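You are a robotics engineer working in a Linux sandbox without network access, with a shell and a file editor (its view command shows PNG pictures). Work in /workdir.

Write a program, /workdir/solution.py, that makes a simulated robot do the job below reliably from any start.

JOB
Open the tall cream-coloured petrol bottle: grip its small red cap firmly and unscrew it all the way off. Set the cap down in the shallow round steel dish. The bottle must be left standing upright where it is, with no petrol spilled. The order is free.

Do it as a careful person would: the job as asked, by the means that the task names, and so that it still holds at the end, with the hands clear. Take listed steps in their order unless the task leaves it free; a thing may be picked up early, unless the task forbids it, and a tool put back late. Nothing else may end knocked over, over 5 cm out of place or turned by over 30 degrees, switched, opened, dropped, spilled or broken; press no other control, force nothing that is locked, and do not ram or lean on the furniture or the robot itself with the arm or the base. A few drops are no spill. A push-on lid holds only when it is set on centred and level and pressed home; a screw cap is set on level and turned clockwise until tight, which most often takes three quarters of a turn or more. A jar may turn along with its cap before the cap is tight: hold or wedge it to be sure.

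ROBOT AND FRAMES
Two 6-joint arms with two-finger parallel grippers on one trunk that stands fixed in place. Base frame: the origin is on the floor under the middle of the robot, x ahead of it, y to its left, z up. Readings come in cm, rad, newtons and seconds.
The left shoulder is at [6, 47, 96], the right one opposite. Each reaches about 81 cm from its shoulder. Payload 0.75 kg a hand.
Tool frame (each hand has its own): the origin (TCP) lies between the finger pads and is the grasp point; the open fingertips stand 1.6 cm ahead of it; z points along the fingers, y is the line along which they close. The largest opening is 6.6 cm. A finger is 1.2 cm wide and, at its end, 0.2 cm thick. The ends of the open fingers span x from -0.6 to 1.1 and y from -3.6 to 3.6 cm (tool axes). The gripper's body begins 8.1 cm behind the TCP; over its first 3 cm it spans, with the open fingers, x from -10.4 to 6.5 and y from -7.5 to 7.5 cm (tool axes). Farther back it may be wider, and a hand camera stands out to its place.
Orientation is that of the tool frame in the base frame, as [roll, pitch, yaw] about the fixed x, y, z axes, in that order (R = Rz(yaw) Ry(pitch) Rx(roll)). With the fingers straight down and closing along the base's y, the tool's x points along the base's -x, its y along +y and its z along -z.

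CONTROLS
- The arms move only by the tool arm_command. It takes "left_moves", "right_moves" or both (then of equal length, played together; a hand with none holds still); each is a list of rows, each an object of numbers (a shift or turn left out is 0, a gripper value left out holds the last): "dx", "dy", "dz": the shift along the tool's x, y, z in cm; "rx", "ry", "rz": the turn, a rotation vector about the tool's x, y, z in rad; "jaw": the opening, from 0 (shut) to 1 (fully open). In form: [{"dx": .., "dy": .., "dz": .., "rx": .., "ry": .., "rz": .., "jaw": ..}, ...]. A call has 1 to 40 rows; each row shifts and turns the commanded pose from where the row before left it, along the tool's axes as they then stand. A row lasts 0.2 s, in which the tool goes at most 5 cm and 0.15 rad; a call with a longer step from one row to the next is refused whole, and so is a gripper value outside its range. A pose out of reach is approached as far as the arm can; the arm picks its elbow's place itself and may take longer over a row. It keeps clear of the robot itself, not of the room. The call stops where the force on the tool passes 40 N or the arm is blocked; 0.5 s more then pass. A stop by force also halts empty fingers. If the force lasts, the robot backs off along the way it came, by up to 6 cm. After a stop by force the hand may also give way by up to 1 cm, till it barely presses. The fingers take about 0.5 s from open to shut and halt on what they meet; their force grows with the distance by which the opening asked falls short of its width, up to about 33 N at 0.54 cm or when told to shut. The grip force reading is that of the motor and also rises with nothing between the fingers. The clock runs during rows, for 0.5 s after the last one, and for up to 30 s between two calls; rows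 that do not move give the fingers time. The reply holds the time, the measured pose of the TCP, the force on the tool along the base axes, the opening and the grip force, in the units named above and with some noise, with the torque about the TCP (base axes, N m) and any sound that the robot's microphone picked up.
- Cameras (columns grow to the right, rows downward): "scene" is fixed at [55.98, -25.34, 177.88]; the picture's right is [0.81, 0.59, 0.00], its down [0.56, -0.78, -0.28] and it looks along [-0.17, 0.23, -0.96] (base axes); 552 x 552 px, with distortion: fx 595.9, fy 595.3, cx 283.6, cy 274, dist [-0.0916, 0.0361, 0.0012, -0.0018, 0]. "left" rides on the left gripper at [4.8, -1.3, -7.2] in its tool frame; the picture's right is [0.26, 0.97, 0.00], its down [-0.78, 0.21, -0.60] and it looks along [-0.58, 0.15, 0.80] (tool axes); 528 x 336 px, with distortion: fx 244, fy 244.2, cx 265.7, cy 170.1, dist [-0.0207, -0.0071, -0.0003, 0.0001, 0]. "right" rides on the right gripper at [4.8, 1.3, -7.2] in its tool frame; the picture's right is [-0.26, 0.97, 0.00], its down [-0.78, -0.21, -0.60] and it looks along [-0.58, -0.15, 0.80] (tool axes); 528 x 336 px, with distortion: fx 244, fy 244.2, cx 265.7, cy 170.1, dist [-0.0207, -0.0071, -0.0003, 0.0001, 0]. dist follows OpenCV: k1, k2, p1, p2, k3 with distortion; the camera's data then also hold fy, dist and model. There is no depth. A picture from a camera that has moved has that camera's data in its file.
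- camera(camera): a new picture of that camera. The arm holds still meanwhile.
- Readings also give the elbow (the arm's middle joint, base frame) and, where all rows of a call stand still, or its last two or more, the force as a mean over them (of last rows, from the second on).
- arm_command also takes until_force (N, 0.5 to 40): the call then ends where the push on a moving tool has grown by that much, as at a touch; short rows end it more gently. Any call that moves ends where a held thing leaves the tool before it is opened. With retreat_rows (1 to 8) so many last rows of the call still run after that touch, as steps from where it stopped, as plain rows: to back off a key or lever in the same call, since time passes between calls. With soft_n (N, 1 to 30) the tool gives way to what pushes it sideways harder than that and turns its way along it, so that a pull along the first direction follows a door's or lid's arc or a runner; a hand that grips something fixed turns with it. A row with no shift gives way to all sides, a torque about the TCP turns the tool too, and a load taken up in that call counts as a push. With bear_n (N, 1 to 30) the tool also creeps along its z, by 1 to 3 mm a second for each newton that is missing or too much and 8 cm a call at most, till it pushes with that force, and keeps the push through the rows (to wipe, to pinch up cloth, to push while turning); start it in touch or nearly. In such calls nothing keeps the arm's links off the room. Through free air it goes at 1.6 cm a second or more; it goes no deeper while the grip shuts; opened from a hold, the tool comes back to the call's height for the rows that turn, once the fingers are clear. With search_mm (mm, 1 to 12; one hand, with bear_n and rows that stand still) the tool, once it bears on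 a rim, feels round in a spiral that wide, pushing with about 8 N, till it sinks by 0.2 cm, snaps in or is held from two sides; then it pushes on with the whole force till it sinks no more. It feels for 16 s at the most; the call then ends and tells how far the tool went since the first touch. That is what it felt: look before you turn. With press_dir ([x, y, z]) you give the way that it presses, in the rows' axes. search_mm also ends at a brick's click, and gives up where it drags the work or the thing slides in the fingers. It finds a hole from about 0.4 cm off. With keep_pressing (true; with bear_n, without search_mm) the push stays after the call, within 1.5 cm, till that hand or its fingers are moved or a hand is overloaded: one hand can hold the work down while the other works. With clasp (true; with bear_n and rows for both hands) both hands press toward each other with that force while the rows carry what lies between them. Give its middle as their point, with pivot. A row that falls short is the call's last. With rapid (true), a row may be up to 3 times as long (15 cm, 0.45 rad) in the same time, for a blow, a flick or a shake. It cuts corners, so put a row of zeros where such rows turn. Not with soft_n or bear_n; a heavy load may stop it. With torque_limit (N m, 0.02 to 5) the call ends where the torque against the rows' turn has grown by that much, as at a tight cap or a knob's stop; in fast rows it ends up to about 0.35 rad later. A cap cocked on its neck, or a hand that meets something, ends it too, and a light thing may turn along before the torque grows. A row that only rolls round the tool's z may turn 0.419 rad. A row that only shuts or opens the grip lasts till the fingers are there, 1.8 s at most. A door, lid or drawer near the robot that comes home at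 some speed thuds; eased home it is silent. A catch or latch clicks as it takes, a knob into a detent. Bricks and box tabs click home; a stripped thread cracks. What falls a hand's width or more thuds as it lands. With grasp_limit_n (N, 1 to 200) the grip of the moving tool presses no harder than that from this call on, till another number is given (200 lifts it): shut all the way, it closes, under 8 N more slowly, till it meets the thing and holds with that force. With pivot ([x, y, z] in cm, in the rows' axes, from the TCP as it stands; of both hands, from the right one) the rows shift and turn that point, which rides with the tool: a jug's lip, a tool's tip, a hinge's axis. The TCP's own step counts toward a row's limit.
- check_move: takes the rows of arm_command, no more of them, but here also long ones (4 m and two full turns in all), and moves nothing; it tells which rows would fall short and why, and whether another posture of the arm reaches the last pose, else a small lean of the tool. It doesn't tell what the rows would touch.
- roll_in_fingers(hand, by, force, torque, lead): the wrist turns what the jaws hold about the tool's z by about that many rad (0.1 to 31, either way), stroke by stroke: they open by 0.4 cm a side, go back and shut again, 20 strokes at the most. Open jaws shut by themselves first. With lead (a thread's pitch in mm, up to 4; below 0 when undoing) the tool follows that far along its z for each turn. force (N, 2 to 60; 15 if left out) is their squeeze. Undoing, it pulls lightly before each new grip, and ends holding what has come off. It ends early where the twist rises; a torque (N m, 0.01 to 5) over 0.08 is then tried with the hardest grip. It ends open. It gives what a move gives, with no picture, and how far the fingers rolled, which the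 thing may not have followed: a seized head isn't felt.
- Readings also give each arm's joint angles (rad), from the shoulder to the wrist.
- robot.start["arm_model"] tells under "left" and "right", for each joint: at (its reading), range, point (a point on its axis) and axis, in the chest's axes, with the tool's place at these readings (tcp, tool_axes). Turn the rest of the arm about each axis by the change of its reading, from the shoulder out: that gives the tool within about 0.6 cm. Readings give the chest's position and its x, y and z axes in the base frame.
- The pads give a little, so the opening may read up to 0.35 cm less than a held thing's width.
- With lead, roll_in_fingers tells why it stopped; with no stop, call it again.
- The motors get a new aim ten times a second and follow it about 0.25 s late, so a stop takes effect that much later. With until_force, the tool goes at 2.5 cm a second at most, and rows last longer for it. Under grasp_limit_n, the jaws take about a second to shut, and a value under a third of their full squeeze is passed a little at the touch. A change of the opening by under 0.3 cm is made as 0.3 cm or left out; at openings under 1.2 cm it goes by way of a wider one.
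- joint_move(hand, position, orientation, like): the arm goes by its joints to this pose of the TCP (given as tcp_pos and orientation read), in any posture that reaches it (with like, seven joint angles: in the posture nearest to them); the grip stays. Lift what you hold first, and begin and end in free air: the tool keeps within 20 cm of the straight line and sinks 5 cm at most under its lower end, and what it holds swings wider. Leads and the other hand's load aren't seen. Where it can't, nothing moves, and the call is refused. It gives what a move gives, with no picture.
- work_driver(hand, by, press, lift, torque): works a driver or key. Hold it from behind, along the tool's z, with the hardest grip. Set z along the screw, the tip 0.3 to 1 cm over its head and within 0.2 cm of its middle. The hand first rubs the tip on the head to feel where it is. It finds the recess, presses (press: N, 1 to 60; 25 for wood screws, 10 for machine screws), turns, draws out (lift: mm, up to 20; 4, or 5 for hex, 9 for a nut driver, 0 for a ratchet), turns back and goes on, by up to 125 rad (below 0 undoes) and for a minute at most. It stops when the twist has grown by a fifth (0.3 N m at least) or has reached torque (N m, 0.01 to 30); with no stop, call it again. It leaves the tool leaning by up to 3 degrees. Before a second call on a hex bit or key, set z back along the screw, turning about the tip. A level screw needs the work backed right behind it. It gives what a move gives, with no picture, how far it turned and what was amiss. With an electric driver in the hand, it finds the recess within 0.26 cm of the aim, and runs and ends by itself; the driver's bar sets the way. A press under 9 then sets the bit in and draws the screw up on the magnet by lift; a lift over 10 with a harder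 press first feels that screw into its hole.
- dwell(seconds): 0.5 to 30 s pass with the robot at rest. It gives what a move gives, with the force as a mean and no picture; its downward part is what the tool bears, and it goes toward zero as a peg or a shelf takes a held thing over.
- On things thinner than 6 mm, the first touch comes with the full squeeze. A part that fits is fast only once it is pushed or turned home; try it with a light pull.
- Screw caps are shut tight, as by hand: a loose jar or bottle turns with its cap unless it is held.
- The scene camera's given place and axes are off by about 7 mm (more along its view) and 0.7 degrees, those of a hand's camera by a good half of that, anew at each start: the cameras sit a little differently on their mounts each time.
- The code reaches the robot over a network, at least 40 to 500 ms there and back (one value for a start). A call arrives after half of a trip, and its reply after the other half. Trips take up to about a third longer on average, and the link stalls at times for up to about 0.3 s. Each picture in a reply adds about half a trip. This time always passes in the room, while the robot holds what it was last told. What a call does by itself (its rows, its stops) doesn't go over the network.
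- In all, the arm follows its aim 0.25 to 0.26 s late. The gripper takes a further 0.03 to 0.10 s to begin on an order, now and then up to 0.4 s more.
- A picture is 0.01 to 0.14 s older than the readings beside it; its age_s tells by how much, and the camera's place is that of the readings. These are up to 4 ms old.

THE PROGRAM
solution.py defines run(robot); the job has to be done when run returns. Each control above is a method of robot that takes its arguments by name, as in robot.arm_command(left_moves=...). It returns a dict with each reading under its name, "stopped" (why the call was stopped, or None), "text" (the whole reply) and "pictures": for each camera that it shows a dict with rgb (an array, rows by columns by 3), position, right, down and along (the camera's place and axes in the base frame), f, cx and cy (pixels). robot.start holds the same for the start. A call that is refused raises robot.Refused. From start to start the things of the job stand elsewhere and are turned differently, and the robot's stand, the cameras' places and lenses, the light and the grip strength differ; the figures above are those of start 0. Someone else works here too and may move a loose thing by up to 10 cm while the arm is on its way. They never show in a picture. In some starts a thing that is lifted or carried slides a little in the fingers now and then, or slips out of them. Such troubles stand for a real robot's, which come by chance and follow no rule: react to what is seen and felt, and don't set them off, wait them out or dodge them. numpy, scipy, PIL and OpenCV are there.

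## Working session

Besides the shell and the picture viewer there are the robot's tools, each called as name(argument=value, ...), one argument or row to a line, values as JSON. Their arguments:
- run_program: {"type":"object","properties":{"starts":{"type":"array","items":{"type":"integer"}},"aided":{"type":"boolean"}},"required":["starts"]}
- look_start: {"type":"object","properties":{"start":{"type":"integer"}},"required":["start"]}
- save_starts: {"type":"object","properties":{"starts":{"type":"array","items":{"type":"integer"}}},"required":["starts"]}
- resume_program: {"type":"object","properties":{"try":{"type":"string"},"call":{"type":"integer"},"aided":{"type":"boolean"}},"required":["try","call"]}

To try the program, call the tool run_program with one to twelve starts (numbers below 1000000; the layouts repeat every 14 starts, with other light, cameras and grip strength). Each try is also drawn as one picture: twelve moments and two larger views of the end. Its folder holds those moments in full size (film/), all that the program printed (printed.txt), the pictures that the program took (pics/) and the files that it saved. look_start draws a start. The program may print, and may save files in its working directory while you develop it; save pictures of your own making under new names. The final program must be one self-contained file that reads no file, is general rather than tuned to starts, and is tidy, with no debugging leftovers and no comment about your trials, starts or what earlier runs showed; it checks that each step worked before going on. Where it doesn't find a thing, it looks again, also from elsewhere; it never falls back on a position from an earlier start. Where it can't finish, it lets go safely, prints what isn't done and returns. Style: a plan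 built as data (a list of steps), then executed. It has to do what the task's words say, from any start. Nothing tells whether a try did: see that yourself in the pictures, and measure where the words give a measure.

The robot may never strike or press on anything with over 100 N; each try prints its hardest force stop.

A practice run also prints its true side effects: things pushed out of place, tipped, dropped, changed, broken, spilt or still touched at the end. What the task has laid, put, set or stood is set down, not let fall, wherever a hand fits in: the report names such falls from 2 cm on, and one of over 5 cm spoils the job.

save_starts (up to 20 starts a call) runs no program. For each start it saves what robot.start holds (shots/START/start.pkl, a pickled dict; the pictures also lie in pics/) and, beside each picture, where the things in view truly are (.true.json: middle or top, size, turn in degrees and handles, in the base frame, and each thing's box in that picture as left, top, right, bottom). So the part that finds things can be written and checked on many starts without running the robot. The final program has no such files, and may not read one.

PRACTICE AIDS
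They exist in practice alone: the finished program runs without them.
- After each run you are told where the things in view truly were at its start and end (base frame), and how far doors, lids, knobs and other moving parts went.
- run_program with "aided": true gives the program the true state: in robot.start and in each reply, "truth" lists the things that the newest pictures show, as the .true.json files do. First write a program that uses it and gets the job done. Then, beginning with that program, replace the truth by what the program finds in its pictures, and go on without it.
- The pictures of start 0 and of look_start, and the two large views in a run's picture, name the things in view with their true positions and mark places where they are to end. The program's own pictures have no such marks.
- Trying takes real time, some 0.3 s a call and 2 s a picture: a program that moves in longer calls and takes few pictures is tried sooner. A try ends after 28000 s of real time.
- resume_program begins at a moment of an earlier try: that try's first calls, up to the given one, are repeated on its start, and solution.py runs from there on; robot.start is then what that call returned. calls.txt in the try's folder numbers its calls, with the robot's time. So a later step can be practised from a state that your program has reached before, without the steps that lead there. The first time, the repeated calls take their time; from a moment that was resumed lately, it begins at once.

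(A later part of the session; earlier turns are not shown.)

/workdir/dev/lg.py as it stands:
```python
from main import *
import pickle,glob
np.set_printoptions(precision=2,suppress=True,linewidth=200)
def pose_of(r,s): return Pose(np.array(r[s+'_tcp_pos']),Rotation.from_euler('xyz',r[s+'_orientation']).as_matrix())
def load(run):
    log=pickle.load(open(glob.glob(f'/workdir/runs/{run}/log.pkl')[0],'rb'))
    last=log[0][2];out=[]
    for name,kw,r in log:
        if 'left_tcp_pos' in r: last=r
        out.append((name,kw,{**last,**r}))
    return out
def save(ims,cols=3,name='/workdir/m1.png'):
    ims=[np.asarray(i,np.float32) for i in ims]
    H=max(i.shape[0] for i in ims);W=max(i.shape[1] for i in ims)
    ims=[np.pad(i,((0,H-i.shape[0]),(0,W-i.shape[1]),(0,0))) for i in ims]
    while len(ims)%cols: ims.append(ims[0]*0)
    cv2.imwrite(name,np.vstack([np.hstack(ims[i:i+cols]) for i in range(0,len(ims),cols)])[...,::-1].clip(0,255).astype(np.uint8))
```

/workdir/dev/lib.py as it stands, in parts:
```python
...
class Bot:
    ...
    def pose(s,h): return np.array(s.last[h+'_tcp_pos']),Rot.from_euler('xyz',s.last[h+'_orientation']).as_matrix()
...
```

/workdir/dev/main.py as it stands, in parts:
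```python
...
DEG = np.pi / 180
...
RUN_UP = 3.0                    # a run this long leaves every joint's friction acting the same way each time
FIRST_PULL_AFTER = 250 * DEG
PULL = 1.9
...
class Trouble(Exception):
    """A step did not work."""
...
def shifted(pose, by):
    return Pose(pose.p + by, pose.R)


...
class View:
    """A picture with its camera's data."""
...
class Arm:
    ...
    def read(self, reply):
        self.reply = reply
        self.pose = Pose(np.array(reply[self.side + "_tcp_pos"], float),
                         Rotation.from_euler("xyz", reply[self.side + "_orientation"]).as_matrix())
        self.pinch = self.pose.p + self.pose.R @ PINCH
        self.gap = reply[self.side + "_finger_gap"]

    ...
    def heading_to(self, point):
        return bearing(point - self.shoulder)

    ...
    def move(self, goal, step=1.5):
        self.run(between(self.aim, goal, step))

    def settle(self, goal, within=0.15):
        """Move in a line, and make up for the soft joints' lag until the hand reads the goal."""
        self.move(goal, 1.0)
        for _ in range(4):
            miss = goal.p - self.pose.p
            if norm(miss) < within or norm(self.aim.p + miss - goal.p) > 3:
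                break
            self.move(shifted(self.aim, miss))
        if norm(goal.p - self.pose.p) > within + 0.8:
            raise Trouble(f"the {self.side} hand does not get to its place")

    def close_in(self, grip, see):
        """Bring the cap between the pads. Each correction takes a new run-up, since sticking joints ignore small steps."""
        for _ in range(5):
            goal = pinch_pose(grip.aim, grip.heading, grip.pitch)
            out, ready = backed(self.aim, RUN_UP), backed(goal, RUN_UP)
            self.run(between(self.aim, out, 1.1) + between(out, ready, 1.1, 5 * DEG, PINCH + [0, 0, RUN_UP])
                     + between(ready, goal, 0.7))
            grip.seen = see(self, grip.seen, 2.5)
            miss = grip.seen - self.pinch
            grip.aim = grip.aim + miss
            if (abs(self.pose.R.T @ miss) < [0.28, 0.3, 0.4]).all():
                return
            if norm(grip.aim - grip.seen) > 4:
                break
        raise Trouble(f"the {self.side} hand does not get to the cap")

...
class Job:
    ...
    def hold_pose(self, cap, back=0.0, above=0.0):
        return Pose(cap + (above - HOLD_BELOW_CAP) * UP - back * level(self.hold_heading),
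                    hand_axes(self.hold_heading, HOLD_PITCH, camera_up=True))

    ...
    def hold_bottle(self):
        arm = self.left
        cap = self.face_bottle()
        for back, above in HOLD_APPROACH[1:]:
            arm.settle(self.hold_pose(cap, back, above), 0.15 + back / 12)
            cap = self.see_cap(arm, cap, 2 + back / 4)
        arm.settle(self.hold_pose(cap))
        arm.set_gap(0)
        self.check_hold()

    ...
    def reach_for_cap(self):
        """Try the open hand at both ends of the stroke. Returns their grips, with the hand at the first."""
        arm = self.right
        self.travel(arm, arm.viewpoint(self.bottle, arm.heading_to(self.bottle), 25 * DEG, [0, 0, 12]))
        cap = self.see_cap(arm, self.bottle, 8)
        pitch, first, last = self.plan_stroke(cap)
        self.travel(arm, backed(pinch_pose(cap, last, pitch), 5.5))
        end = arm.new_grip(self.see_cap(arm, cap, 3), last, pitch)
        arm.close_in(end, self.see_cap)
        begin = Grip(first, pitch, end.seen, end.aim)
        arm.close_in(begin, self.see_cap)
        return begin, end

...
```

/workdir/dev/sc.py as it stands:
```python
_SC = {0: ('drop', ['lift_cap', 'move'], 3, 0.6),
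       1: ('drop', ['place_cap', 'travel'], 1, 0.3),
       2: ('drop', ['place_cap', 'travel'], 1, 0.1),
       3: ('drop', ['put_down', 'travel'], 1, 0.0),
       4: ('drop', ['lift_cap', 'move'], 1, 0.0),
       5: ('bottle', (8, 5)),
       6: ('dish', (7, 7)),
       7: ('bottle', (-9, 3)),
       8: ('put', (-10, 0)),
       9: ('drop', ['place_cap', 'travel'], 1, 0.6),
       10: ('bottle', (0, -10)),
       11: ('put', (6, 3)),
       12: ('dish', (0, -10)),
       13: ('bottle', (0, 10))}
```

```bash
cd /workdir/dev && python - <<'E'
s=open('main.py').read()
def rep(a,b):
    global s
    assert s.count(a)==1,(s.count(a),a)
    s=s.replace(a,b)
rep("arm.heading_to(self.bottle), 25 * DEG, [0, 0, 12])","arm.heading_to(self.bottle) + 10 * DEG, 35 * DEG, [0, 0, 12])")
rep('''        self.move(goal, 1.0)
        for _ in range(4):
            miss = goal.p - self.pose.p
            if norm(miss) < within or norm(self.aim.p + miss - goal.p) > 3:
                break
            self.move(shifted(self.aim, miss))
        if norm(goal.p - self.pose.p) > within + 0.8:
            raise Trouble(f"the {self.side} hand does not get to its place")
''','''        for _ in range(7):
            lag = self.aim.p - self.pose.p
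            self.move(shifted(goal, lag * min(1, MOST_LAG / (norm(lag) + 1e-6))), 1.0)
            if norm(goal.p - self.pose.p) < within:
                return
        if norm(goal.p - self.pose.p) > within + 1:
            raise Trouble(f"the {self.side} hand does not get to its place")
''')
rep("def settle(self, goal, within=0.15):","def settle(self, goal, within):")
rep("arm.settle(self.hold_pose(cap, back, above), 0.15 + back / 12)","arm.settle(self.hold_pose(cap, back, above), 0.3 + back / 12)")
rep("arm.settle(self.hold_pose(cap))","arm.settle(self.hold_pose(cap), 0.25)")
rep("if norm(grip.aim - grip.seen) > 4:","if norm(grip.aim - grip.seen) > MOST_LAG:")
rep('''FIRST_PULL_AFTER =''','''MOST_LAG = 4.0                  # the soft arm is never aimed farther than this beyond its goal
FIRST_PULL_AFTER =''')
open('main.py','w').write(s)
E
cat main.py rec.py meddle.py sc.py > ../solution.py; cat /workdir/runs/013_start58/trace.txt | sed -n '/MEDDLE/,$p' | cut -c1-230
```

```text
MEDDLE drop at row 0
      #84 t=162.4 r n=15 p=[49.46, -3.23, 92.23] F=28 gap=0.0  heard: thud
TROUBLE Trouble('the cap slipped out of the fingers')
STEP clear the view | cap loose
      #85 t=164.0 r n=3 p=[49.3, -3.41, 92.1] F=16 gap=6.6 
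      #86 t=165.9 r n=7 p=[49.48, -3.31, 94.41] F=7 gap=6.6 
      #87 t=168.9 r n=12 p=[46.87, -5.88, 106.76] F=12 gap=6.6 
      #88 t=174.1 r n=23 p=[30.07, -46.82, 115.9] F=14 gap=6.6 
      #89 t=176.4 l n=3 p=[36.44, 21.9, 98.68] F=3 gap=6.59 
      #90 t=178.3 l n=7 p=[36.51, 21.88, 99.95] F=13 gap=6.59 
      #91 t=180.9 l n=10 p=[36.41, 31.65, 101.58] F=10 gap=6.59 
      #92 t=185.8 l n=21 p=[30.24, 47.22, 115.34] F=8 gap=6.59 
STEP find the bottle, the cap and the dish | cap loose
      #93 pic scene {'lid': ([36.8, 14.5, 78.8], 87.0, 0)}
    find_dish ([51.5  -1.25 79.4 ], 0.72)
    find_open_bottle ([ 35.75  22.5  102.3 ], 0.60)
    find_open_bottle ([ 35.75  22.5  102.3 ], 0.60)
    find_loose_cap ([36.75 15.25 79.8 ], 0.55)
STEP pick the cap up | cap loose
    plan_reach_down right [36.75 15.25 79.8 ][83.69 40.  ]
    plan_reach_down left None
    plan_reach_down right [51.5  -1.25 81.1 ][45.14 65.  ]
    plan_reach_down right [36.75 15.25 79.8 ][83.69 40.  ]
      #94 t=187.8 r n=3 p=[29.99, -46.88, 115.9] F=7 gap=5.4 
      #95 t=194.6 r n=31 p=[35.97, 7.03, 87.3] F=14 gap=5.4 
      #96 pic right 
    find_lying_cap ([36.98 14.28 78.84], [0. 0. 1.], 0.08)
    plan_reach_down right [36.98 14.28 79.49][83.16 40.  ]
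      #97 t=195.9 r n=3 p=[36.62, 9.26, 83.29] F=17 gap=5.4 
      #98 pic right 
    find_lying_cap ([36.82 14.41 78.66], [0. 0. 1.], 0.07)
      #99 t=199.6 r n=15 p=[37.18, 14.61, 80.0] F=23 gap=5.39 
      #100 pic right 
    find_lying_cap ([36.62 14.51 78.73], [0. 0. 1.], 0.05)
      #101 t=202.3 r n=10 p=[36.8, 14.67, 80.01] F=24 gap=5.39 
      #102 pic right 
    find_lying_cap ([36.64 14.56 78.74], [0. 0. 1.], 0.05)
    close_in miss [0.15 0.15 0.1 ] lag [-0.69  0.41  0.03]
      #103 t=203.9 r n=3 p=[36.79, 14.69, 79.96] F=19 gap=3.19 
      #104 t=206.4 r n=10 p=[36.15, 14.33, 84.29] F=9 gap=3.19 
STEP set the cap down in the dish | cap in the hand
    plan_reach_down right [51.5  -1.25 81.1 ][45.14 65.  ]
      #105 t=210.0 r n=13 p=[49.29, -3.4, 91.79] F=8 gap=3.19 
      #106 pic right {'lid': ([49.1, -4.2, 90.7], 48.0, 29)}
    find_dish ([51.75 -1.   79.4 ], 0.25)
    plan_reach_down right [51.75 -1.   81.1 ][45.14 65.  ]
      #107 t=211.8 r n=4 p=[51.68, -1.08, 87.64] F=26 gap=3.19 
      #108 t=213.8 r n=7 p=[51.96, -0.87, 84.38] F=5 gap=3.19 
      #109 t=214.7 r n=2 p=[51.96, -0.91, 83.98] F=4 gap=3.19 
      #110 t=215.7 r n=2 p=[51.99, -0.86, 83.73] F=8 gap=3.19 
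      #111 t=216.7 r n=2 p=[51.97, -0.9, 83.44] F=6 gap=3.19 
      #112 t=217.7 r n=2 p=[51.96, -0.9, 83.06] F=7 gap=3.19 
      #113 t=218.7 r n=2 p=[51.99, -0.88, 82.74] F=6 gap=3.19 
      #114 t=219.7 r n=2 p=[52.06, -0.89, 82.36] F=5 gap=3.19 
      #115 t=220.7 r n=2 p=[52.07, -0.9, 82.0] F=8 gap=3.19 
      #116 t=221.7 r n=2 p=[52.1, -0.87, 81.98] F=12 gap=3.19 
      #117 t=222.7 r n=2 p=[52.2, -0.78, 81.99] F=11 gap=3.19 
      #118 t=224.1 r n=3 p=[52.11, -0.82, 81.49] F=8 gap=5.37 
      #119 t=226.4 r n=9 p=[51.6, -1.42, 84.77] F=9 gap=5.39 
STEP let go and draw the hands back | cap in the dish
      #120 t=228.4 r n=7 p=[51.74, -1.33, 87.29] F=8 gap=5.39 
      #121 t=231.4 r n=12 p=[49.22, -3.86, 99.92] F=8 gap=5.39 
      #122 t=237.2 r n=26 p=[30.07, -46.73, 115.85] F=16 gap=5.39 
STEP check the result | cap in the dish
      #123 pic scene {'lid': ([51.8, -1.8, 80.2], 45.0, 0)}
    find_dish ([51.5  -1.25 79.4 ], 0.72)
    find_open_bottle ([ 35.75  22.5  102.3 ], 0.60)
    find_open_bottle ([ 35.75  22.5  102.3 ], 0.60)
    find_loose_cap ([52.   -1.25 79.8 ], 0.75)
      #124 t=238.9 r n=3 p=[29.98, -46.8, 115.86] F=14 gap=6.59 
```

run_program(
  starts=[42,43,45,46,47,48,49,50,51,52,54,55],
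  aided=true,
)

```text
start 42: the program ran to its end; ended at 176 s after 73 calls; force stops 0; side effects: petrol bottle/cap was dropped, not set down; picture: runs/014_start42/film.png
truly, at the start (base frame, cm): petrol bottle middle [53.7, 0.6, 90.4], turned 119.0 degrees; lid middle [53.7, 0.6, 102.3], turned 119.0 degrees; screw dish middle [51.8, -16.5, 80.1], turned -106.0 degrees
truly, at the end (base frame, cm): 
truly, parts that move: toolbox hasp turns from 186 (shut) to 0 (open) degrees: -0 at the start, -0 to -0 on the way, -0 at the end
scenario 0 ('drop', ['lift_cap', 'move'], 3, 0.6)
Could not unscrew the cap and lift it off: the cap slipped out of the fingers.
Could not pick the cap up: the cap lies out of reach.
Could not pick the cap up: the cap lies out of reach.
Could not pick the cap up: the cap lies out of reach.
Could not pick the cap up: the cap lies out of reach.
Could not pick the cap up: the cap lies out of reach.
Could not pick the cap up: the cap lies out of reach.
Not done: the cap is not in the dish.

start 43: the program ran to its end; ended at 379 s after 154 calls; force stops 1, the hardest at 61 N; side effects: none; picture: runs/014_start43/film.png
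truly, at the start (base frame, cm): petrol bottle middle [44.2, -2.9, 90.4], turned -13.0 degrees; lid middle [44.2, -2.9, 102.3], turned -13.0 degrees; screw dish middle [40.9, -25.0, 80.1], turned 109.0 degrees
truly, at the end (base frame, cm): petrol bottle middle [44.3, -3.1, 90.4], turned -11.0 degrees; lid middle [42.2, -23.2, 80.2], turned -36.0 degrees; screw dish middle [41.7, -25.4, 80.1], turned 110.0 degrees
scenario 1 ('drop', ['place_cap', 'travel'], 1, 0.3)
Could not set the cap down in the dish: the cap slipped out of the fingers.
Could not pick the cap up: the right camera does not see the lying cap.
Could not pick the cap up: the right camera does not see the lying cap.
Could not pick the cap up: the right camera does not see the lying cap.
Could not pick the cap up: the right camera does not see the lying cap.
Could not pick the cap up: the right camera does not see the lying cap.
Done: the bottle stands open and its cap lies in the dish.

start 45: the program ran to its end; ended at 242 s after 119 calls; force stops 0; side effects: petrol bottle/cap was dropped, not set down; picture: runs/014_start45/film.png
truly, at the start (base frame, cm): petrol bottle middle [41.4, 3.7, 90.4], turned -102.0 degrees; lid middle [41.4, 3.7, 102.3], turned -102.0 degrees; screw dish middle [39.2, -13.0, 80.1], turned 0.0 degrees
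truly, at the end (base frame, cm): petrol bottle middle [41.5, 3.6, 90.4], turned -100.0 degrees; lid middle [40.0, -13.2, 80.2], turned -170.0 degrees; screw dish middle [39.2, -13.0, 80.1], turned -1.0 degrees
scenario 3 ('drop', ['put_down', 'travel'], 1, 0.0)
Could not set the cap down in the dish: the cap slipped out of the fingers.
Done: the bottle stands open and its cap lies in the dish.

start 46: the program ran to its end; ended at 301 s after 143 calls; force stops 0; side effects: none; picture: runs/014_start46/film.png
truly, at the start (base frame, cm): petrol bottle middle [37.2, 8.0, 90.4], turned -85.0 degrees; lid middle [37.2, 8.0, 102.3], turned -85.0 degrees; screw dish middle [40.7, -13.2, 80.1], turned -158.0 degrees
truly, at the end (base frame, cm): petrol bottle middle [36.8, 7.4, 90.4], turned -63.0 degrees; lid middle [41.0, -13.2, 80.2], turned 169.0 degrees; screw dish middle [40.0, -12.7, 80.1], turned -159.0 degrees
scenario 4 ('drop', ['lift_cap', 'move'], 1, 0.0)
Could not unscrew the cap and lift it off: the cap slipped out of the fingers.
Could not unscrew the cap and lift it off: the right camera does not see the cap on the bottle.
Done: the bottle stands open and its cap lies in the dish.

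start 47: the program ran to its end; ended at 178 s after 87 calls; force stops 0; side effects: none; picture: runs/014_start47/film.png
truly, at the start (base frame, cm): petrol bottle middle [46.3, 12.5, 90.4], turned -28.0 degrees; lid middle [46.3, 12.5, 102.3], turned -28.0 degrees; screw dish middle [42.9, -13.4, 80.1], turned 122.0 degrees
truly, at the end (base frame, cm): petrol bottle middle [46.4, 12.5, 90.4], turned -25.0 degrees; lid middle [43.7, -14.0, 80.2], turned -157.0 degrees; screw dish middle [42.9, -13.5, 80.1], turned 121.0 degrees
truly, parts that move: toolbox hasp turns from 186 (shut) to 0 (open) degrees: -0 at the start, -0 to -0 on the way, -0 at the end
scenario 5 ('bottle', (8, 5))
Done: the bottle stands open and its cap lies in the dish.

start 48: the program ran to its end; ended at 177 s after 83 calls; force stops 0; side effects: none; picture: runs/014_start48/film.png
truly, at the start (base frame, cm): petrol bottle middle [45.1, 10.8, 90.4], turned -123.0 degrees; lid middle [45.1, 10.8, 102.3], turned -123.0 degrees; screw dish middle [40.5, -31.0, 80.1], turned -72.0 degrees
truly, at the end (base frame, cm): petrol bottle middle [45.1, 10.8, 90.4], turned -124.0 degrees; lid middle [42.4, -31.0, 80.2], turned 84.0 degrees; screw dish middle [40.6, -31.1, 80.1], turned -74.0 degrees
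scenario 6 ('dish', (7, 7))
Could not set the cap down in the dish: the right camera does not see the dish.
Done: the bottle stands open and its cap lies in the dish.

start 49: the program ran to its end; ended at 181 s after 88 calls; force stops 0; side effects: none; picture: runs/014_start49/film.png
truly, at the start (base frame, cm): petrol bottle middle [49.1, 9.7, 90.4], turned 137.0 degrees; lid middle [49.1, 9.7, 102.3], turned 137.0 degrees; screw dish middle [50.8, -24.5, 80.1], turned 105.0 degrees
truly, at the end (base frame, cm): petrol bottle middle [49.1, 9.6, 90.4], turned 137.0 degrees; lid middle [49.5, -22.7, 80.2], turned 0.0 degrees; screw dish middle [50.6, -24.2, 80.1], turned 106.0 degrees
truly, parts that move: toolbox hasp turns from 186 (shut) to 0 (open) degrees: -0 at the start, -0 to -0 on the way, -0 at the end
scenario 7 ('bottle', (-9, 3))
Could not hold the bottle: the left camera does not see the cap on the bottle.
Done: the bottle stands open and its cap lies in the dish.

start 50: the program ran to its end; ended at 331 s after 184 calls; force stops 0; side effects: petrol bottle/cap on the floor; picture: runs/014_start50/film.png
truly, at the start (base frame, cm): petrol bottle middle [51.2, -3.0, 90.4], turned -57.0 degrees; lid middle [51.2, -3.0, 102.3], turned -58.0 degrees; screw dish middle [49.7, -30.5, 80.1], turned 110.0 degrees
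truly, at the end (base frame, cm): petrol bottle middle [51.3, -3.1, 90.4], turned -58.0 degrees; lid middle [-123.3, -85.3, 1.7], turned -170.0 degrees; screw dish middle [49.0, -30.8, 80.1], turned 108.0 degrees
scenario 8 ('put', (-10, 0))
Could not check the result: the cap is loose.
Could not pick the cap up: the cap lies out of reach.
Could not pick the cap up: the cap lies out of reach.
Could not pick the cap up: the cap lies out of reach.
Could not pick the cap up: the cap lies out of reach.
Could not pick the cap up: the cap lies out of reach.
Could not pick the cap up: the cap lies out of reach.
Not done: the cap is not in the dish.

start 51: the program ran to its end; ended at 163 s after 72 calls; force stops 1, the hardest at 40 N; side effects: petrol bottle/cap was dropped, not set down; picture: runs/014_start51/film.png
truly, at the start (base frame, cm): petrol bottle middle [32.0, 18.2, 90.4], turned 102.0 degrees; lid middle [32.0, 18.2, 102.3], turned 102.0 degrees; screw dish middle [42.3, -14.8, 80.1], turned 121.0 degrees
truly, at the end (base frame, cm): petrol bottle middle [32.1, 18.2, 90.4], turned 101.0 degrees; lid middle [39.5, 14.0, 78.8], turned -91.0 degrees; screw dish middle [42.3, -14.8, 80.1], turned 121.0 degrees
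scenario 9 ('drop', ['place_cap', 'travel'], 1, 0.6)
Could not set the cap down in the dish: the cap slipped out of the fingers.
Could not pick the cap up: the cap lies out of reach.
Could not pick the cap up: the cap lies out of reach.
Could not pick the cap up: the cap lies out of reach.
Could not pick the cap up: the cap lies out of reach.
Could not pick the cap up: the cap lies out of reach.
Could not pick the cap up: the cap lies out of reach.
Not done: the cap is not in the dish.

start 52: the program ran to its end; ended at 178 s after 87 calls; force stops 0; side effects: none; picture: runs/014_start52/film.png
truly, at the start (base frame, cm): petrol bottle middle [50.9, 9.5, 90.4], turned -54.0 degrees; lid middle [50.9, 9.5, 102.3], turned -54.0 degrees; screw dish middle [55.6, -16.1, 80.1], turned 36.0 degrees
truly, at the end (base frame, cm): petrol bottle middle [51.0, 9.4, 90.4], turned -52.0 degrees; lid middle [56.3, -16.7, 80.2], turned -131.0 degrees; screw dish middle [55.8, -16.5, 80.1], turned 33.0 degrees
scenario 10 ('bottle', (0, -10))
Done: the bottle stands open and its cap lies in the dish.

start 54: the program ran to its end; ended at 206 s after 96 calls; force stops 1, the hardest at 40 N; side effects: none; picture: runs/014_start54/film.png
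truly, at the start (base frame, cm): petrol bottle middle [46.8, 13.7, 90.4], turned 37.0 degrees; lid middle [46.8, 13.7, 102.3], turned 37.0 degrees; screw dish middle [42.7, -7.6, 80.1], turned -131.0 degrees
truly, at the end (base frame, cm): petrol bottle middle [46.9, 13.6, 90.4], turned 38.0 degrees; lid middle [42.1, -8.0, 80.2], turned -52.0 degrees; screw dish middle [42.7, -7.6, 80.1], turned -131.0 degrees
scenario 12 ('dish', (0, -10))
Done: the bottle stands open and its cap lies in the dish.

start 55: the program ran to its end; ended at 175 s after 87 calls; force stops 0; side effects: none; picture: runs/014_start55/film.png
truly, at the start (base frame, cm): petrol bottle middle [46.3, 5.9, 90.4], turned -92.0 degrees; lid middle [46.3, 5.9, 102.3], turned -92.0 degrees; screw dish middle [43.8, -16.9, 80.1], turned 125.0 degrees
truly, at the end (base frame, cm): petrol bottle middle [46.4, 6.1, 90.4], turned -91.0 degrees; lid middle [44.9, -18.3, 80.2], turned -156.0 degrees; screw dish middle [44.0, -17.2, 80.1], turned 125.0 degrees
scenario 13 ('bottle', (0, 10))
Done: the bottle stands open and its cap lies in the dish.
```

```bash
cd /workdir/runs; for s in 42 51 45; do echo "=== $s"; sed -n '/MEDDLE/,$p' 014_start$s/trace.txt | head -$([ $s = 45 ] && echo 75 || echo 24) | cut -c1-200; done
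```

```text
=== 42
MEDDLE drop at row 6
      #59 t=146.2 r n=16 p=[58.96, -4.76, 105.42] F=27 gap=0.0  heard: thud
TROUBLE Trouble('the cap slipped out of the fingers')
STEP clear the view | cap loose
      #60 t=148.8 r n=3 p=[58.93, -4.72, 105.52] F=17 gap=6.61 
      #61 t=150.9 r n=7 p=[59.09, -4.71, 107.9] F=30 gap=6.61 
      #62 t=153.9 r n=11 p=[57.24, -12.4, 114.65] F=30 gap=6.61 
      #63 t=159.4 r n=23 p=[30.39, -46.8, 115.65] F=12 gap=6.61 
      #64 t=161.7 l n=3 p=[54.25, 1.17, 98.79] F=4 gap=6.57 
      #65 t=163.9 l n=7 p=[54.26, 1.03, 98.51] F=8 gap=6.57 
      #66 t=166.6 l n=10 p=[54.46, 10.73, 100.71] F=22 gap=6.57 
      #67 t=172.5 l n=25 p=[30.34, 47.14, 115.75] F=14 gap=6.57 
STEP find the bottle, the cap and the dish | cap loose
      #68 pic scene 
    find_dish ([ 53.   -15.75  79.4 ], 0.75)
    find_open_bottle ([ 54.5    1.25 102.3 ], 0.68)
    find_open_bottle ([ 54.5    1.25 102.3 ], 0.68)
    find_loose_cap ([58.75 -4.25 79.8 ], 0.91)
STEP pick the cap up | cap loose
    plan_reach_down right None
    plan_reach_down left None
TROUBLE Trouble('the cap lies out of reach')
STEP clear the view | cap loose
STEP find the bottle, the cap and the dish | cap loose
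=== 51
MEDDLE drop at row 9
      #58 t=137.8 r n=22 p=[40.91, -16.3, 94.1] F=17 gap=0.0  heard: thud
TROUBLE Trouble('the cap slipped out of the fingers')
STEP clear the view | cap loose
      #59 t=140.3 r n=3 p=[40.93, -16.28, 94.12] F=2 gap=6.57 
      #60 t=142.3 r n=7 p=[40.84, -16.64, 96.1] F=10 gap=6.57 
      #61 t=145.4 r n=12 p=[37.93, -19.38, 108.35] F=10 gap=6.57 
      #62 t=148.2 r n=11 p=[29.99, -47.55, 115.17] F=6 gap=6.57 
      #63 t=149.7 l n=3 p=[32.17, 18.11, 98.32] F=4 gap=6.59 
      #64 t=151.8 l n=7 p=[32.21, 18.12, 100.13] F=12 gap=6.59 
      #65 t=154.4 l n=10 p=[32.29, 27.91, 101.74] F=16 gap=6.59 
      #66 t=159.7 l n=22 p=[30.11, 47.41, 115.41] F=11 gap=6.59 
STEP find the bottle, the cap and the dish | cap loose
      #67 pic scene {'pet': ([32.1, 18.2, 90.4], 101.0, 0), 'lid': ([39.5, 14.0, 78.8], -91.0, 180)}
    find_dish ([ 43.25 -14.75  79.4 ], 0.68)
    find_open_bottle ([ 33.5   18.75 102.3 ], 0.49)
    find_open_bottle ([ 33.5   18.75 102.3 ], 0.49)
    find_loose_cap ([40.75 14.   79.8 ], 0.84)
STEP pick the cap up | cap loose
    plan_reach_down right None
    plan_reach_down left None
TROUBLE Trouble('the cap lies out of reach')
STEP clear the view | cap loose
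STEP find the bottle, the cap and the dish | cap loose
=== 45
MEDDLE drop at row 0
      #61 t=140.7 r n=13 p=[41.12, -13.38, 88.1] F=14 gap=0.0  heard: thud
TROUBLE Trouble('the cap slipped out of the fingers')
STEP clear the view | cap loose
      #62 t=142.3 r n=3 p=[41.3, -13.33, 88.15] F=16 gap=6.57 
      #63 t=144.3 r n=7 p=[40.99, -13.6, 88.92] F=10 gap=6.57 
      #64 t=147.3 r n=12 p=[38.33, -17.47, 100.91] F=10 gap=6.57 
      #65 t=150.9 r n=15 p=[29.89, -47.2, 115.17] F=10 gap=6.57 
      #66 t=152.8 l n=3 p=[41.69, 3.69, 98.77] F=1 gap=6.57 
      #67 t=154.8 l n=7 p=[41.73, 3.64, 98.88] F=13 gap=6.57 
      #68 t=157.4 l n=10 p=[41.86, 13.21, 100.93] F=16 gap=6.57 
      #69 t=163.2 l n=26 p=[30.12, 47.12, 115.26] F=7 gap=6.57 
STEP find the bottle, the cap and the dish | cap loose
      #70 pic scene {'lid': ([36.7, -11.9, 80.2], 154.0, 180)}
    find_dish ([ 38.75 -12.    79.4 ], 0.72)
    find_open_bottle ([ 41.    4.5 102.3], 0.46)
    find_open_bottle ([ 41.    4.5 102.3], 0.46)
    find_loose_cap ([ 36.25 -11.    79.8 ], 0.00)
      #71 t=166.4 r n=11 p=[33.36, -23.72, 116.38] F=19 gap=6.57 
      #72 pic right 
    find_loose_cap ([ 36.5  -13.25  79.8 ], 0.37)
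      #73 t=168.2 r n=5 p=[31.71, -14.4, 116.58] F=23 gap=6.57 
      #74 pic right 
    find_loose_cap ([ 37.75 -13.75  79.8 ], 0.11)
      #75 t=169.8 r n=4 p=[29.83, -7.15, 116.57] F=29 gap=6.57 
      #76 pic right 
      #77 t=174.0 r n=17 p=[30.46, -47.05, 115.63] F=16 gap=6.57 
    find_loose_cap ([60.25 11.   79.8 ], 0.06)
      #78 t=176.9 l n=11 p=[33.65, 23.85, 116.58] F=18 gap=6.57 
      #79 pic left 
    find_loose_cap ([ 52.5  -17.25  79.8 ], 0.04)
      #80 t=178.7 l n=5 p=[32.03, 14.3, 116.69] F=21 gap=6.57 
      #81 pic left 
    find_loose_cap ([55.75 -7.5  79.8 ], 0.06)
      #82 t=180.4 l n=4 p=[29.75, 7.39, 116.54] F=26 gap=6.57 
      #83 pic left 
      #84 t=184.8 l n=18 p=[30.08, 47.19, 115.67] F=15 gap=6.57 
    find_loose_cap ([60.  -0.5 79.8], 0.06)
STEP pick the cap up | cap loose
    plan_reach_down right [ 36.5  -13.25  79.8 ][37.94 65.  ]
    plan_reach_down left [ 36.5  -13.25  79.8 ][-33.17  55.  ]
    plan_reach_down right [ 38.75 -12.    81.1 ][46.94 60.  ]
    plan_reach_down right [ 36.5  -13.25  79.8 ][37.94 65.  ]
      #85 t=186.9 r n=3 p=[30.41, -47.12, 115.68] F=15 gap=5.36 
      #86 t=191.1 r n=18 p=[33.72, -15.32, 91.08] F=8 gap=5.36 
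      #87 pic right 
    find_lying_cap ([ 36.54 -12.85  80.57], [0. 0. 1.], 0.07)
    plan_reach_down right [ 36.54 -12.85  81.22][ 8.24 80.  ]
      #88 t=193.4 r n=7 p=[35.75, -13.08, 87.73] F=17 gap=5.36 
      #89 pic right 
    find_lying_cap ([ 37.25 -12.5   80.03], [1. 0. 0.], 0.13)
      #90 t=197.4 r n=16 p=[37.47, -12.34, 81.27] F=15 gap=5.37 
      #91 pic right 
    find_lying_cap ([ 37.23 -12.41  80.05], [-0.98  0.17  0.  ], 0.18)
    close_in miss [-0.06 -0.04  0.32] lag [ 0.25  0.03 -0.66]
      #92 t=199.0 r n=3 p=[37.65, -12.37, 81.21] F=13 gap=3.22 
      #93 t=201.7 r n=10 p=[37.4, -12.66, 87.17] F=9 gap=3.24 
STEP set the cap down in the dish | cap in the hand
    plan_reach_down right [ 38.75 -12.    81.1 ][46.94 60.  ]
      #94 t=205.2 r n=12 p=[35.87, -14.86, 93.66] F=16 gap=3.22 
      #95 pic right {'lid': ([35.5, -14.7, 92.7], -169.0, 160)}
    find_dish ([ 39.5 -14.   79.4], 0.37)
    plan_reach_down right [ 39.5 -14.   81.1][44.61 60.  ]
      #96 t=207.3 r n=4 p=[39.27, -14.08, 88.37] F=13 gap=3.22 
      #97 t=209.6 r n=8 p=[39.8, -13.58, 84.57] F=7 gap=3.22 
      #98 t=210.6 r n=2 p=[39.84, -13.56, 84.1] F=8 gap=3.22 
      #99 t=211.6 r n=2 p=[39.79, -13.59, 83.81] F=9 gap=3.22 
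      #100 t=212.6 r n=2 p=[39.81, -13.57, 83.45] F=7 gap=3.22 
      #101 t=213.6 r n=2 p=[39.81, -13.58, 83.14] F=8 gap=3.22 
      #102 t=214.6 r n=2 p=[39.8, -13.57, 82.71] F=6 gap=3.22 
      #103 t=215.7 r n=2 p=[39.79, -13.57, 82.38] F=8 gap=3.22 
      #104 t=216.7 r n=2 p=[39.8, -13.53, 82.03] F=7 gap=3.22 
      #105 t=217.7 r n=2 p=[39.84, -13.51, 81.74] F=9 gap=3.22 
      #106 t=218.7 r n=2 p=[39.89, -13.46, 81.76] F=16 gap=3.22 
      #107 t=219.7 r n=2 p=[39.95, -13.36, 81.61] F=16 gap=3.22 
```

```bash
cd /workdir/runs && for s in 43 50; do echo "=== $s"; sed -n '/MEDDLE/,$p' 014_start$s/trace.txt | head -75 | cut -c1-200; done; grep -B6 -A8 STOP 014_start43/trace.txt | cut -c1-220
```

```text
=== 43
MEDDLE drop at row 4
      #51 t=127.5 r n=22 p=[39.52, -26.71, 94.0] F=16 gap=0.0  heard: thud
TROUBLE Trouble('the cap slipped out of the fingers')
STEP clear the view | cap loose
      #52 t=129.2 r n=3 p=[39.37, -26.79, 93.96] F=8 gap=6.57 
      #53 t=131.4 r n=7 p=[39.27, -26.68, 95.93] F=10 gap=6.57 
      #54 t=134.5 r n=12 p=[35.87, -28.72, 108.35] F=10 gap=6.57 
      #55 t=137.4 r n=11 p=[30.01, -46.85, 115.2] F=10 gap=6.57 
      #56 t=139.0 l n=3 p=[43.0, -3.94, 98.2] F=15 gap=6.59 
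      #57 t=141.1 l n=7 p=[43.08, -4.04, 98.08] F=9 gap=6.59 
      #58 t=143.9 l n=10 p=[43.31, 5.63, 100.66] F=20 gap=6.59 
      #59 t=150.0 l n=27 p=[30.11, 47.12, 115.31] F=11 gap=6.59 
STEP find the bottle, the cap and the dish | cap loose
      #60 pic scene {'lid': ([35.7, -18.0, 78.8], -82.0, 0)}
    find_dish ([ 41.75 -25.25  79.4 ], 0.75)
    find_open_bottle ([ 45.25  -3.5  102.3 ], 0.69)
    find_open_bottle ([ 45.25  -3.5  102.3 ], 0.69)
    find_loose_cap ([ 36.75 -18.    79.8 ], 0.76)
STEP pick the cap up | cap loose
    plan_reach_down right [ 36.75 -18.    79.8 ][-36.67  65.  ]
    plan_reach_down left [ 36.75 -18.    79.8 ][-44.69  40.  ]
    plan_reach_down right [ 41.75 -25.25  81.1 ][31.32 65.  ]
    plan_reach_down right [ 36.75 -18.    79.8 ][-36.67  65.  ]
      #61 t=152.7 r n=3 p=[29.99, -46.85, 115.23] F=6 gap=5.38 
      #62 t=158.4 r n=25 p=[33.91, -15.7, 90.71] F=4 gap=5.38 
      #63 pic right 
    find_lying_cap ([ 34.07 -17.88  79.27], [-0.64  0.77  0.  ], 0.12)
    plan_reach_down right [ 34.07 -17.88  79.92][126.06  75.  ]
      #64 t=167.6 r n=40 p=[29.54, -23.68, 89.2] F=16 gap=5.38 
      #65 t=170.5 r n=11 p=[34.86, -18.84, 86.24] F=14 gap=5.38 
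      #66 pic right 
    find_lying_cap None
      #67 pic right 
    find_lying_cap None
TROUBLE Trouble('the right camera does not see the lying cap')
STEP clear the view | cap loose
      #68 t=173.4 r n=7 p=[34.55, -19.01, 87.24] F=11 gap=5.38 
      #69 t=176.5 r n=12 p=[36.27, -20.7, 99.82] F=9 gap=5.38 
      #70 t=181.6 r n=22 p=[30.2, -46.81, 115.71] F=6 gap=5.38 
STEP find the bottle, the cap and the dish | cap loose
      #71 pic scene 
    find_dish ([ 41.75 -25.25  79.4 ], 0.75)
    find_open_bottle ([ 45.25  -3.5  102.3 ], 0.69)
    find_open_bottle ([ 45.25  -3.5  102.3 ], 0.69)
    find_loose_cap ([ 36.75 -18.    79.8 ], 0.76)
      #72 t=183.7 r n=3 p=[30.2, -46.85, 115.72] F=7 gap=6.57 
STEP pick the cap up | cap loose
    plan_reach_down right [ 36.75 -18.    79.8 ][-36.67  65.  ]
    plan_reach_down left [ 36.75 -18.    79.8 ][-44.69  40.  ]
    plan_reach_down right [ 41.75 -25.25  81.1 ][31.32 65.  ]
    plan_reach_down right [ 36.75 -18.    79.8 ][-36.67  65.  ]
      #73 t=185.9 r n=3 p=[30.24, -46.88, 115.74] F=6 gap=5.38 
      #74 t=191.7 r n=25 p=[34.1, -15.52, 90.69] F=6 gap=5.38 
      #75 pic right 
    find_lying_cap ([ 34.06 -17.84  79.34], [-0.64  0.77  0.  ], 0.12)
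    plan_reach_down right [ 34.06 -17.84  79.99][126.11  75.  ]
      #76 t=200.9 r n=40 p=[29.54, -23.65, 89.24] F=16 gap=5.38 
      #77 t=203.8 r n=11 p=[34.73, -18.95, 86.34] F=13 gap=5.38 
      #78 pic right 
    find_lying_cap None
      #79 pic right 
    find_lying_cap None
TROUBLE Trouble('the right camera does not see the lying cap')
STEP clear the view | cap loose
      #80 t=206.9 r n=7 p=[34.53, -18.9, 87.37] F=10 gap=5.38 
      #81 t=210.0 r n=12 p=[36.11, -20.52, 99.99] F=9 gap=5.38 
      #82 t=215.2 r n=22 p=[30.39, -46.79, 115.76] F=14 gap=5.38 
STEP find the bottle, the cap and the dish | cap loose
      #83 pic scene 
    find_dish ([ 41.75 -25.25  79.4 ], 0.75)
    find_open_bottle ([ 45.25  -3.5  102.3 ], 0.70)
    find_open_bottle ([ 45.25  -3.5  102.3 ], 0.70)
    find_loose_cap ([ 36.75 -18.    79.8 ], 0.76)
      #84 t=217.2 r n=3 p=[30.37, -46.87, 115.78] F=14 gap=6.57 
STEP pick the cap up | cap loose
=== 50
MEDDLE ('put', (-10, 0))
      #61 t=131.3 r n=5 p=[42.06, -29.68, 87.26] F=15 gap=3.04 
      #62 t=133.2 r n=6 p=[42.35, -29.48, 85.19] F=7 gap=3.04 
      #63 t=134.3 r n=2 p=[42.36, -29.49, 84.77] F=8 gap=3.04 
      #64 t=135.4 r n=2 p=[42.41, -29.45, 84.41] F=7 gap=3.04 
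      #65 t=136.5 r n=2 p=[42.46, -29.42, 84.06] F=7 gap=3.04 
      #66 t=137.6 r n=2 p=[42.45, -29.4, 83.79] F=8 gap=3.04 
      #67 t=138.7 r n=2 p=[42.58, -29.34, 83.74] F=11 gap=3.04 
      #68 t=139.8 r n=2 p=[42.58, -29.17, 83.64] F=15 gap=3.04 
      #69 t=140.9 r n=2 p=[42.54, -28.97, 83.45] F=16 gap=3.04 
      #70 t=142.4 r n=3 p=[42.43, -29.24, 82.85] F=5 gap=5.35  heard: thud
      #71 t=144.9 r n=9 p=[41.7, -29.64, 88.12] F=11 gap=5.35 
STEP let go and draw the hands back | cap loose
      #72 t=146.4 r n=3 p=[41.71, -29.66, 88.12] F=10 gap=6.6 
      #73 t=148.4 r n=7 p=[41.84, -29.62, 90.66] F=11 gap=6.6 
      #74 t=151.6 r n=12 p=[38.13, -31.15, 102.71] F=10 gap=6.6 
      #75 t=154.8 r n=13 p=[30.51, -47.25, 115.46] F=9 gap=6.6 
      #76 t=156.3 l n=3 p=[52.37, -2.06, 99.08] F=8 gap=6.57 
      #77 t=158.4 l n=7 p=[52.47, -2.11, 99.12] F=7 gap=6.57 
      #78 t=161.1 l n=10 p=[52.72, 7.61, 101.78] F=22 gap=6.57 
      #79 t=166.8 l n=25 p=[30.3, 46.71, 115.81] F=14 gap=6.57 
STEP check the result | cap loose
      #80 pic scene {'lid': ([-123.3, -85.3, 1.7], -170.0, 90), 'scr': ([49.0, -30.8, 80.1], 108.0, 0)}
    find_dish ([ 51.   -31.25  79.4 ], 0.79)
    find_open_bottle ([ 53.    -3.25 102.3 ], 0.36)
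    find_open_bottle ([ 53.    -3.25 102.3 ], 0.36)
    find_loose_cap ([25.75 12.   79.8 ], 0.05)
      #81 t=170.2 r n=11 p=[33.56, -23.88, 116.34] F=18 gap=6.6 
      #82 pic right 
    find_loose_cap ([53.75  2.   79.8 ], 0.20)
      #83 t=172.3 r n=5 p=[31.81, -14.37, 116.56] F=21 gap=6.6 
      #84 pic right 
    find_loose_cap ([52.75  2.   79.8 ], 0.07)
      #85 t=174.1 r n=4 p=[29.68, -7.15, 116.61] F=26 gap=6.6 
      #86 pic right 
      #87 t=178.8 r n=18 p=[30.61, -47.03, 115.83] F=12 gap=6.6 
    find_loose_cap ([53.5   0.25 79.8 ], 0.05)
      #88 t=181.8 l n=11 p=[33.85, 23.45, 116.18] F=13 gap=6.57 
      #89 pic left 
    find_loose_cap ([ 54.5 -14.   79.8], 0.08)
      #90 t=183.8 l n=5 p=[31.84, 14.26, 115.98] F=20 gap=6.57 
      #91 pic left 
    find_loose_cap ([ 54.  -10.   79.8], 0.10)
      #92 t=185.7 l n=4 p=[30.0, 7.01, 115.82] F=23 gap=6.57 
      #93 pic left 
      #94 t=190.3 l n=18 p=[30.37, 46.97, 115.95] F=14 gap=6.57 
    find_loose_cap ([54.25 -7.5  79.8 ], 0.17)
TROUBLE Trouble('the cap is loose')
STEP clear the view | cap loose
STEP find the bottle, the cap and the dish | cap loose
      #95 pic scene 
    find_dish ([ 51.   -31.25  79.4 ], 0.79)
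    find_open_bottle ([ 53.    -3.25 102.3 ], 0.36)
    find_open_bottle ([ 53.    -3.25 102.3 ], 0.36)
    find_loose_cap ([25.5 11.  79.8], 0.05)
      #96 t=193.7 r n=11 p=[33.83, -23.84, 116.46] F=18 gap=6.6 
      #97 pic right 
    find_loose_cap ([53.75  2.   79.8 ], 0.20)
      #98 t=195.7 r n=5 p=[32.11, -14.4, 116.51] F=15 gap=6.6 
      #99 pic right 
    find_loose_cap ([52.75  2.   79.8 ], 0.07)
      #100 t=197.6 r n=4 p=[30.11, -7.21, 116.36] F=25 gap=6.6 
      #101 pic right 
      #102 t=202.2 r n=18 p=[30.37, -47.21, 115.92] F=15 gap=6.6 
    find_loose_cap ([53.5   0.25 79.8 ], 0.05)
      #103 t=205.2 l n=11 p=[33.65, 23.47, 116.18] F=17 gap=6.57 
      #104 pic left 
    find_loose_cap ([ 54.5  -13.75  79.8 ], 0.08)
      #105 t=207.2 l n=5 p=[31.94, 14.14, 115.87] F=19 gap=6.57 
      #106 pic left 
    find_loose_cap ([ 54.  -10.   79.8], 0.10)
      #107 t=209.1 l n=4 p=[30.0, 6.95, 115.85] F=12 gap=6.57 
      #108 pic left 
      #109 t=213.8 l n=18 p=[30.22, 46.77, 115.65] F=12 gap=6.57 
    find_loose_cap ([54.25 -7.25 79.8 ], 0.17)
      #127 pic right {'scr': ([41.1, -25.1, 80.1], 108.0, 1)}
    find_lying_cap ([ 35.32 -18.84  78.36], [0. 0. 1.], 0.04)
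      #128 t=334.9 r n=11 p=[35.51, -18.81, 79.63] F=31 gap=5.44 
      #129 pic right {'scr': ([41.8, -25.5, 80.1], 108.0, 0)}
    find_lying_cap ([ 35.38 -18.92  78.46], [0. 0. 1.], 0.05)
    close_in miss [-0.08 -0.14  0.22] lag [ 0.15 -0.79 -1.4 ]
      #130 t=336.2 r n=3 p=[35.64, -19.21, 79.65] F=8 gap=4.79 STOP stopped in row 1 (right hand): the force on the tool passed its limit at 61 N (the readings are from after the stop); the commanded pose is now the me
      #131 t=337.9 r n=3 p=[35.58, -19.02, 79.65] F=5 gap=3.21 
      #132 t=340.6 r n=10 p=[35.36, -19.41, 86.46] F=11 gap=3.21 
STEP set the cap down in the dish | cap in the hand
    plan_reach_down right [ 41.75 -25.25  81.1 ][31.32 65.  ]
      #133 t=346.1 r n=21 p=[39.32, -26.58, 93.81] F=16 gap=3.21 
      #134 pic right {'lid': ([39.2, -26.4, 92.7], -39.0, 5), 'scr': ([41.9, -25.6, 80.1], 108.0, 0)}
    find_dish ([ 42.25 -24.75  79.4 ], 0.31)
    plan_reach_down right [ 42.25 -24.75  81.1 ][31.55 65.  ]
```

```bash
cd /workdir/runs && sed -n '/#107 t=/,$p' 014_start45/trace.txt | cut -c1-200; cat > /workdir/dev/t22.py <<'E'
from lg import *
import os
for d in sorted(glob.glob('/workdir/runs/009*')+glob.glob('/workdir/runs/01[0-2]*')):
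    L=load(os.path.basename(d));out=[]
    for i,(n,kw,r) in enumerate(L):
        if n=='camera' and kw['camera']=='right' and r['right_finger_gap']<4:
            v=View(r['pictures']['right']);m=(v.red>0.15)
            m=cv2.morphologyEx(m.astype(np.uint8),cv2.MORPH_OPEN,np.ones((9,9),np.uint8))
            k,lab,st,c=cv2.connectedComponentsWithStats(m)
            if k>1:
                j=1+st[1:,4].argmax();out.append('(%d,%d,%d g%.2f)'%(*c[j],st[j,4],r['right_finger_gap']))
    print(os.path.basename(d),*out)
E
cd /workdir/dev; python t22.py
```

```text
      #107 t=219.7 r n=2 p=[39.95, -13.36, 81.61] F=16 gap=3.22 
      #108 t=221.1 r n=3 p=[39.8, -13.38, 81.2] F=11 gap=5.41 
      #109 t=223.5 r n=9 p=[39.24, -14.26, 85.95] F=11 gap=5.43 
STEP let go and draw the hands back | cap in the dish
      #110 t=225.6 r n=7 p=[39.29, -14.2, 88.46] F=10 gap=5.43 
      #111 t=228.6 r n=12 p=[35.9, -17.48, 100.35] F=9 gap=5.43 
      #112 t=232.2 r n=15 p=[30.11, -47.25, 115.6] F=9 gap=5.43 
STEP check the result | cap in the dish
      #113 pic scene {'lid': ([40.0, -13.2, 80.2], -170.0, 180), 'scr': ([39.2, -13.0, 80.1], -1.0, 0)}
    find_dish ([ 38.75 -12.    79.4 ], 0.70)
    find_open_bottle ([ 41.    4.5 102.3], 0.47)
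    find_open_bottle ([ 41.    4.5 102.3], 0.47)
    find_loose_cap ([ 39.75 -12.25  79.8 ], 0.01)
      #114 t=235.3 r n=11 p=[33.39, -23.86, 116.96] F=20 gap=5.43 
      #115 pic right 
    find_loose_cap ([ 39.5 -14.5  79.8], 0.94)
      #116 t=237.2 r n=5 p=[31.52, -14.31, 116.68] F=22 gap=5.43 
      #117 pic right 
    find_loose_cap ([ 40.75 -14.75  79.8 ], 0.95)
      #118 t=238.8 r n=3 p=[31.54, -14.27, 116.7] F=23 gap=6.6 
      #119 t=242.2 r n=14 p=[30.07, -47.15, 116.07] F=14 gap=6.6 
009_start0 (263,150,4764 g3.17) (262,150,4684 g3.17) (260,151,4850 g3.15)
009_start2 (272,161,4143 g3.09) (272,160,4340 g3.09) (271,161,3940 g3.09)
009_start5 (267,153,3876 g3.19) (267,152,3878 g3.19) (265,160,3623 g3.11)
010_start1 (269,156,4968 g3.18) (269,156,4936 g3.18) (266,157,4616 g3.18)
010_start10 (266,154,4892 g3.02) (266,154,4880 g3.02) (266,156,4807 g2.98)
010_start11 (266,148,5169 g3.17) (266,147,5236 g3.17) (266,150,4639 g3.17)
010_start12 (268,141,5822 g3.02) (267,141,5772 g3.02) (266,142,5698 g3.02)
010_start13 (262,140,4508 g3.16) (262,140,4560 g3.16) (261,144,4432 g3.13)
010_start14
010_start3 (259,128,6324 g3.16) (259,128,6279 g3.16) (256,129,6145 g3.16)
010_start4 (244,143,6156 g3.21) (244,143,6167 g3.21) (242,143,5922 g3.21)
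010_start6 (272,160,4802 g3.03) (273,159,4949 g3.03) (271,162,4593 g3.03)
010_start7 (264,168,4387 g3.08) (264,168,4477 g3.08) (263,169,4244 g3.08)
010_start8 (271,150,6475 g3.12) (271,150,6460 g3.12) (270,150,6295 g3.12)
010_start9 (269,151,5286 g3.15) (269,150,5275 g3.15) (267,152,5177 g3.15)
011_start14 (267,159,5571 g3.23) (267,159,5503 g3.23) (263,161,5720 g3.17)
011_start15 (261,146,5268 g3.16) (260,147,5159 g3.16) (259,148,4822 g3.16)
011_start16 (260,167,5270 g3.12) (260,167,5312 g3.12) (259,169,5019 g3.12)
011_start17 (261,127,6742 g3.25) (260,127,6711 g3.25) (259,128,6674 g3.25)
011_start18 (254,152,5125 g3.20) (253,152,5107 g3.20) (252,152,4977 g3.20)
011_start19 (270,150,6188 g3.16) (270,150,6204 g3.16) (269,152,6055 g3.14)
011_start20 (253,140,4433 g3.15) (253,141,4457 g3.14) (250,142,4146 g3.14)
011_start21 (262,159,4608 g3.08) (261,160,4582 g3.08) (262,160,4192 g3.08)
011_start22 (268,150,4162 g3.12) (267,150,4098 g3.12) (265,151,4152 g3.10)
011_start23 (260,173,5853 g3.14) (260,173,5866 g3.14) (258,176,5833 g3.14)
011_start24 (259,168,4519 g3.19) (259,168,4387 g3.19) (260,169,4138 g3.19)
011_start44 (255,160,4470 g3.10) (255,160,4518 g3.10) (256,161,4235 g3.10)
012_start25 (271,171,6857 g3.14) (270,170,6916 g3.14) (270,171,7180 g2.99)
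012_start26 (260,151,4850 g3.12) (260,151,4812 g3.12) (257,152,4686 g3.12)
012_start27 (268,137,4417 g3.21) (268,137,4402 g3.21) (267,138,4339 g3.21)
012_start28 (246,148,5829 g3.17) (246,148,5782 g3.17) (243,149,5691 g3.17)
012_start29 (248,156,5635 g3.04) (247,157,5549 g3.04) (245,156,5071 g3.04)
012_start30 (261,147,5846 g3.15) (261,147,5822 g3.15) (260,147,5711 g3.15)
012_start31 (260,134,5529 g3.17) (260,134,5494 g3.17) (257,135,5375 g3.17)
012_start32 (260,137,5570 g3.19) (260,136,5773 g3.18) (257,126,5545 g3.17)
012_start33 (262,156,5360 g3.17) (262,156,5359 g3.17) (262,156,5130 g3.17)
012_start34 (270,150,4832 g3.07) (270,151,5074 g3.04) (270,152,4869 g3.04)
012_start35 (265,156,4587 g3.09) (265,156,4583 g3.09) (263,156,4226 g3.09)
012_start36 (261,157,4597 g3.06) (261,157,4593 g3.06) (258,158,4390 g3.05)
```

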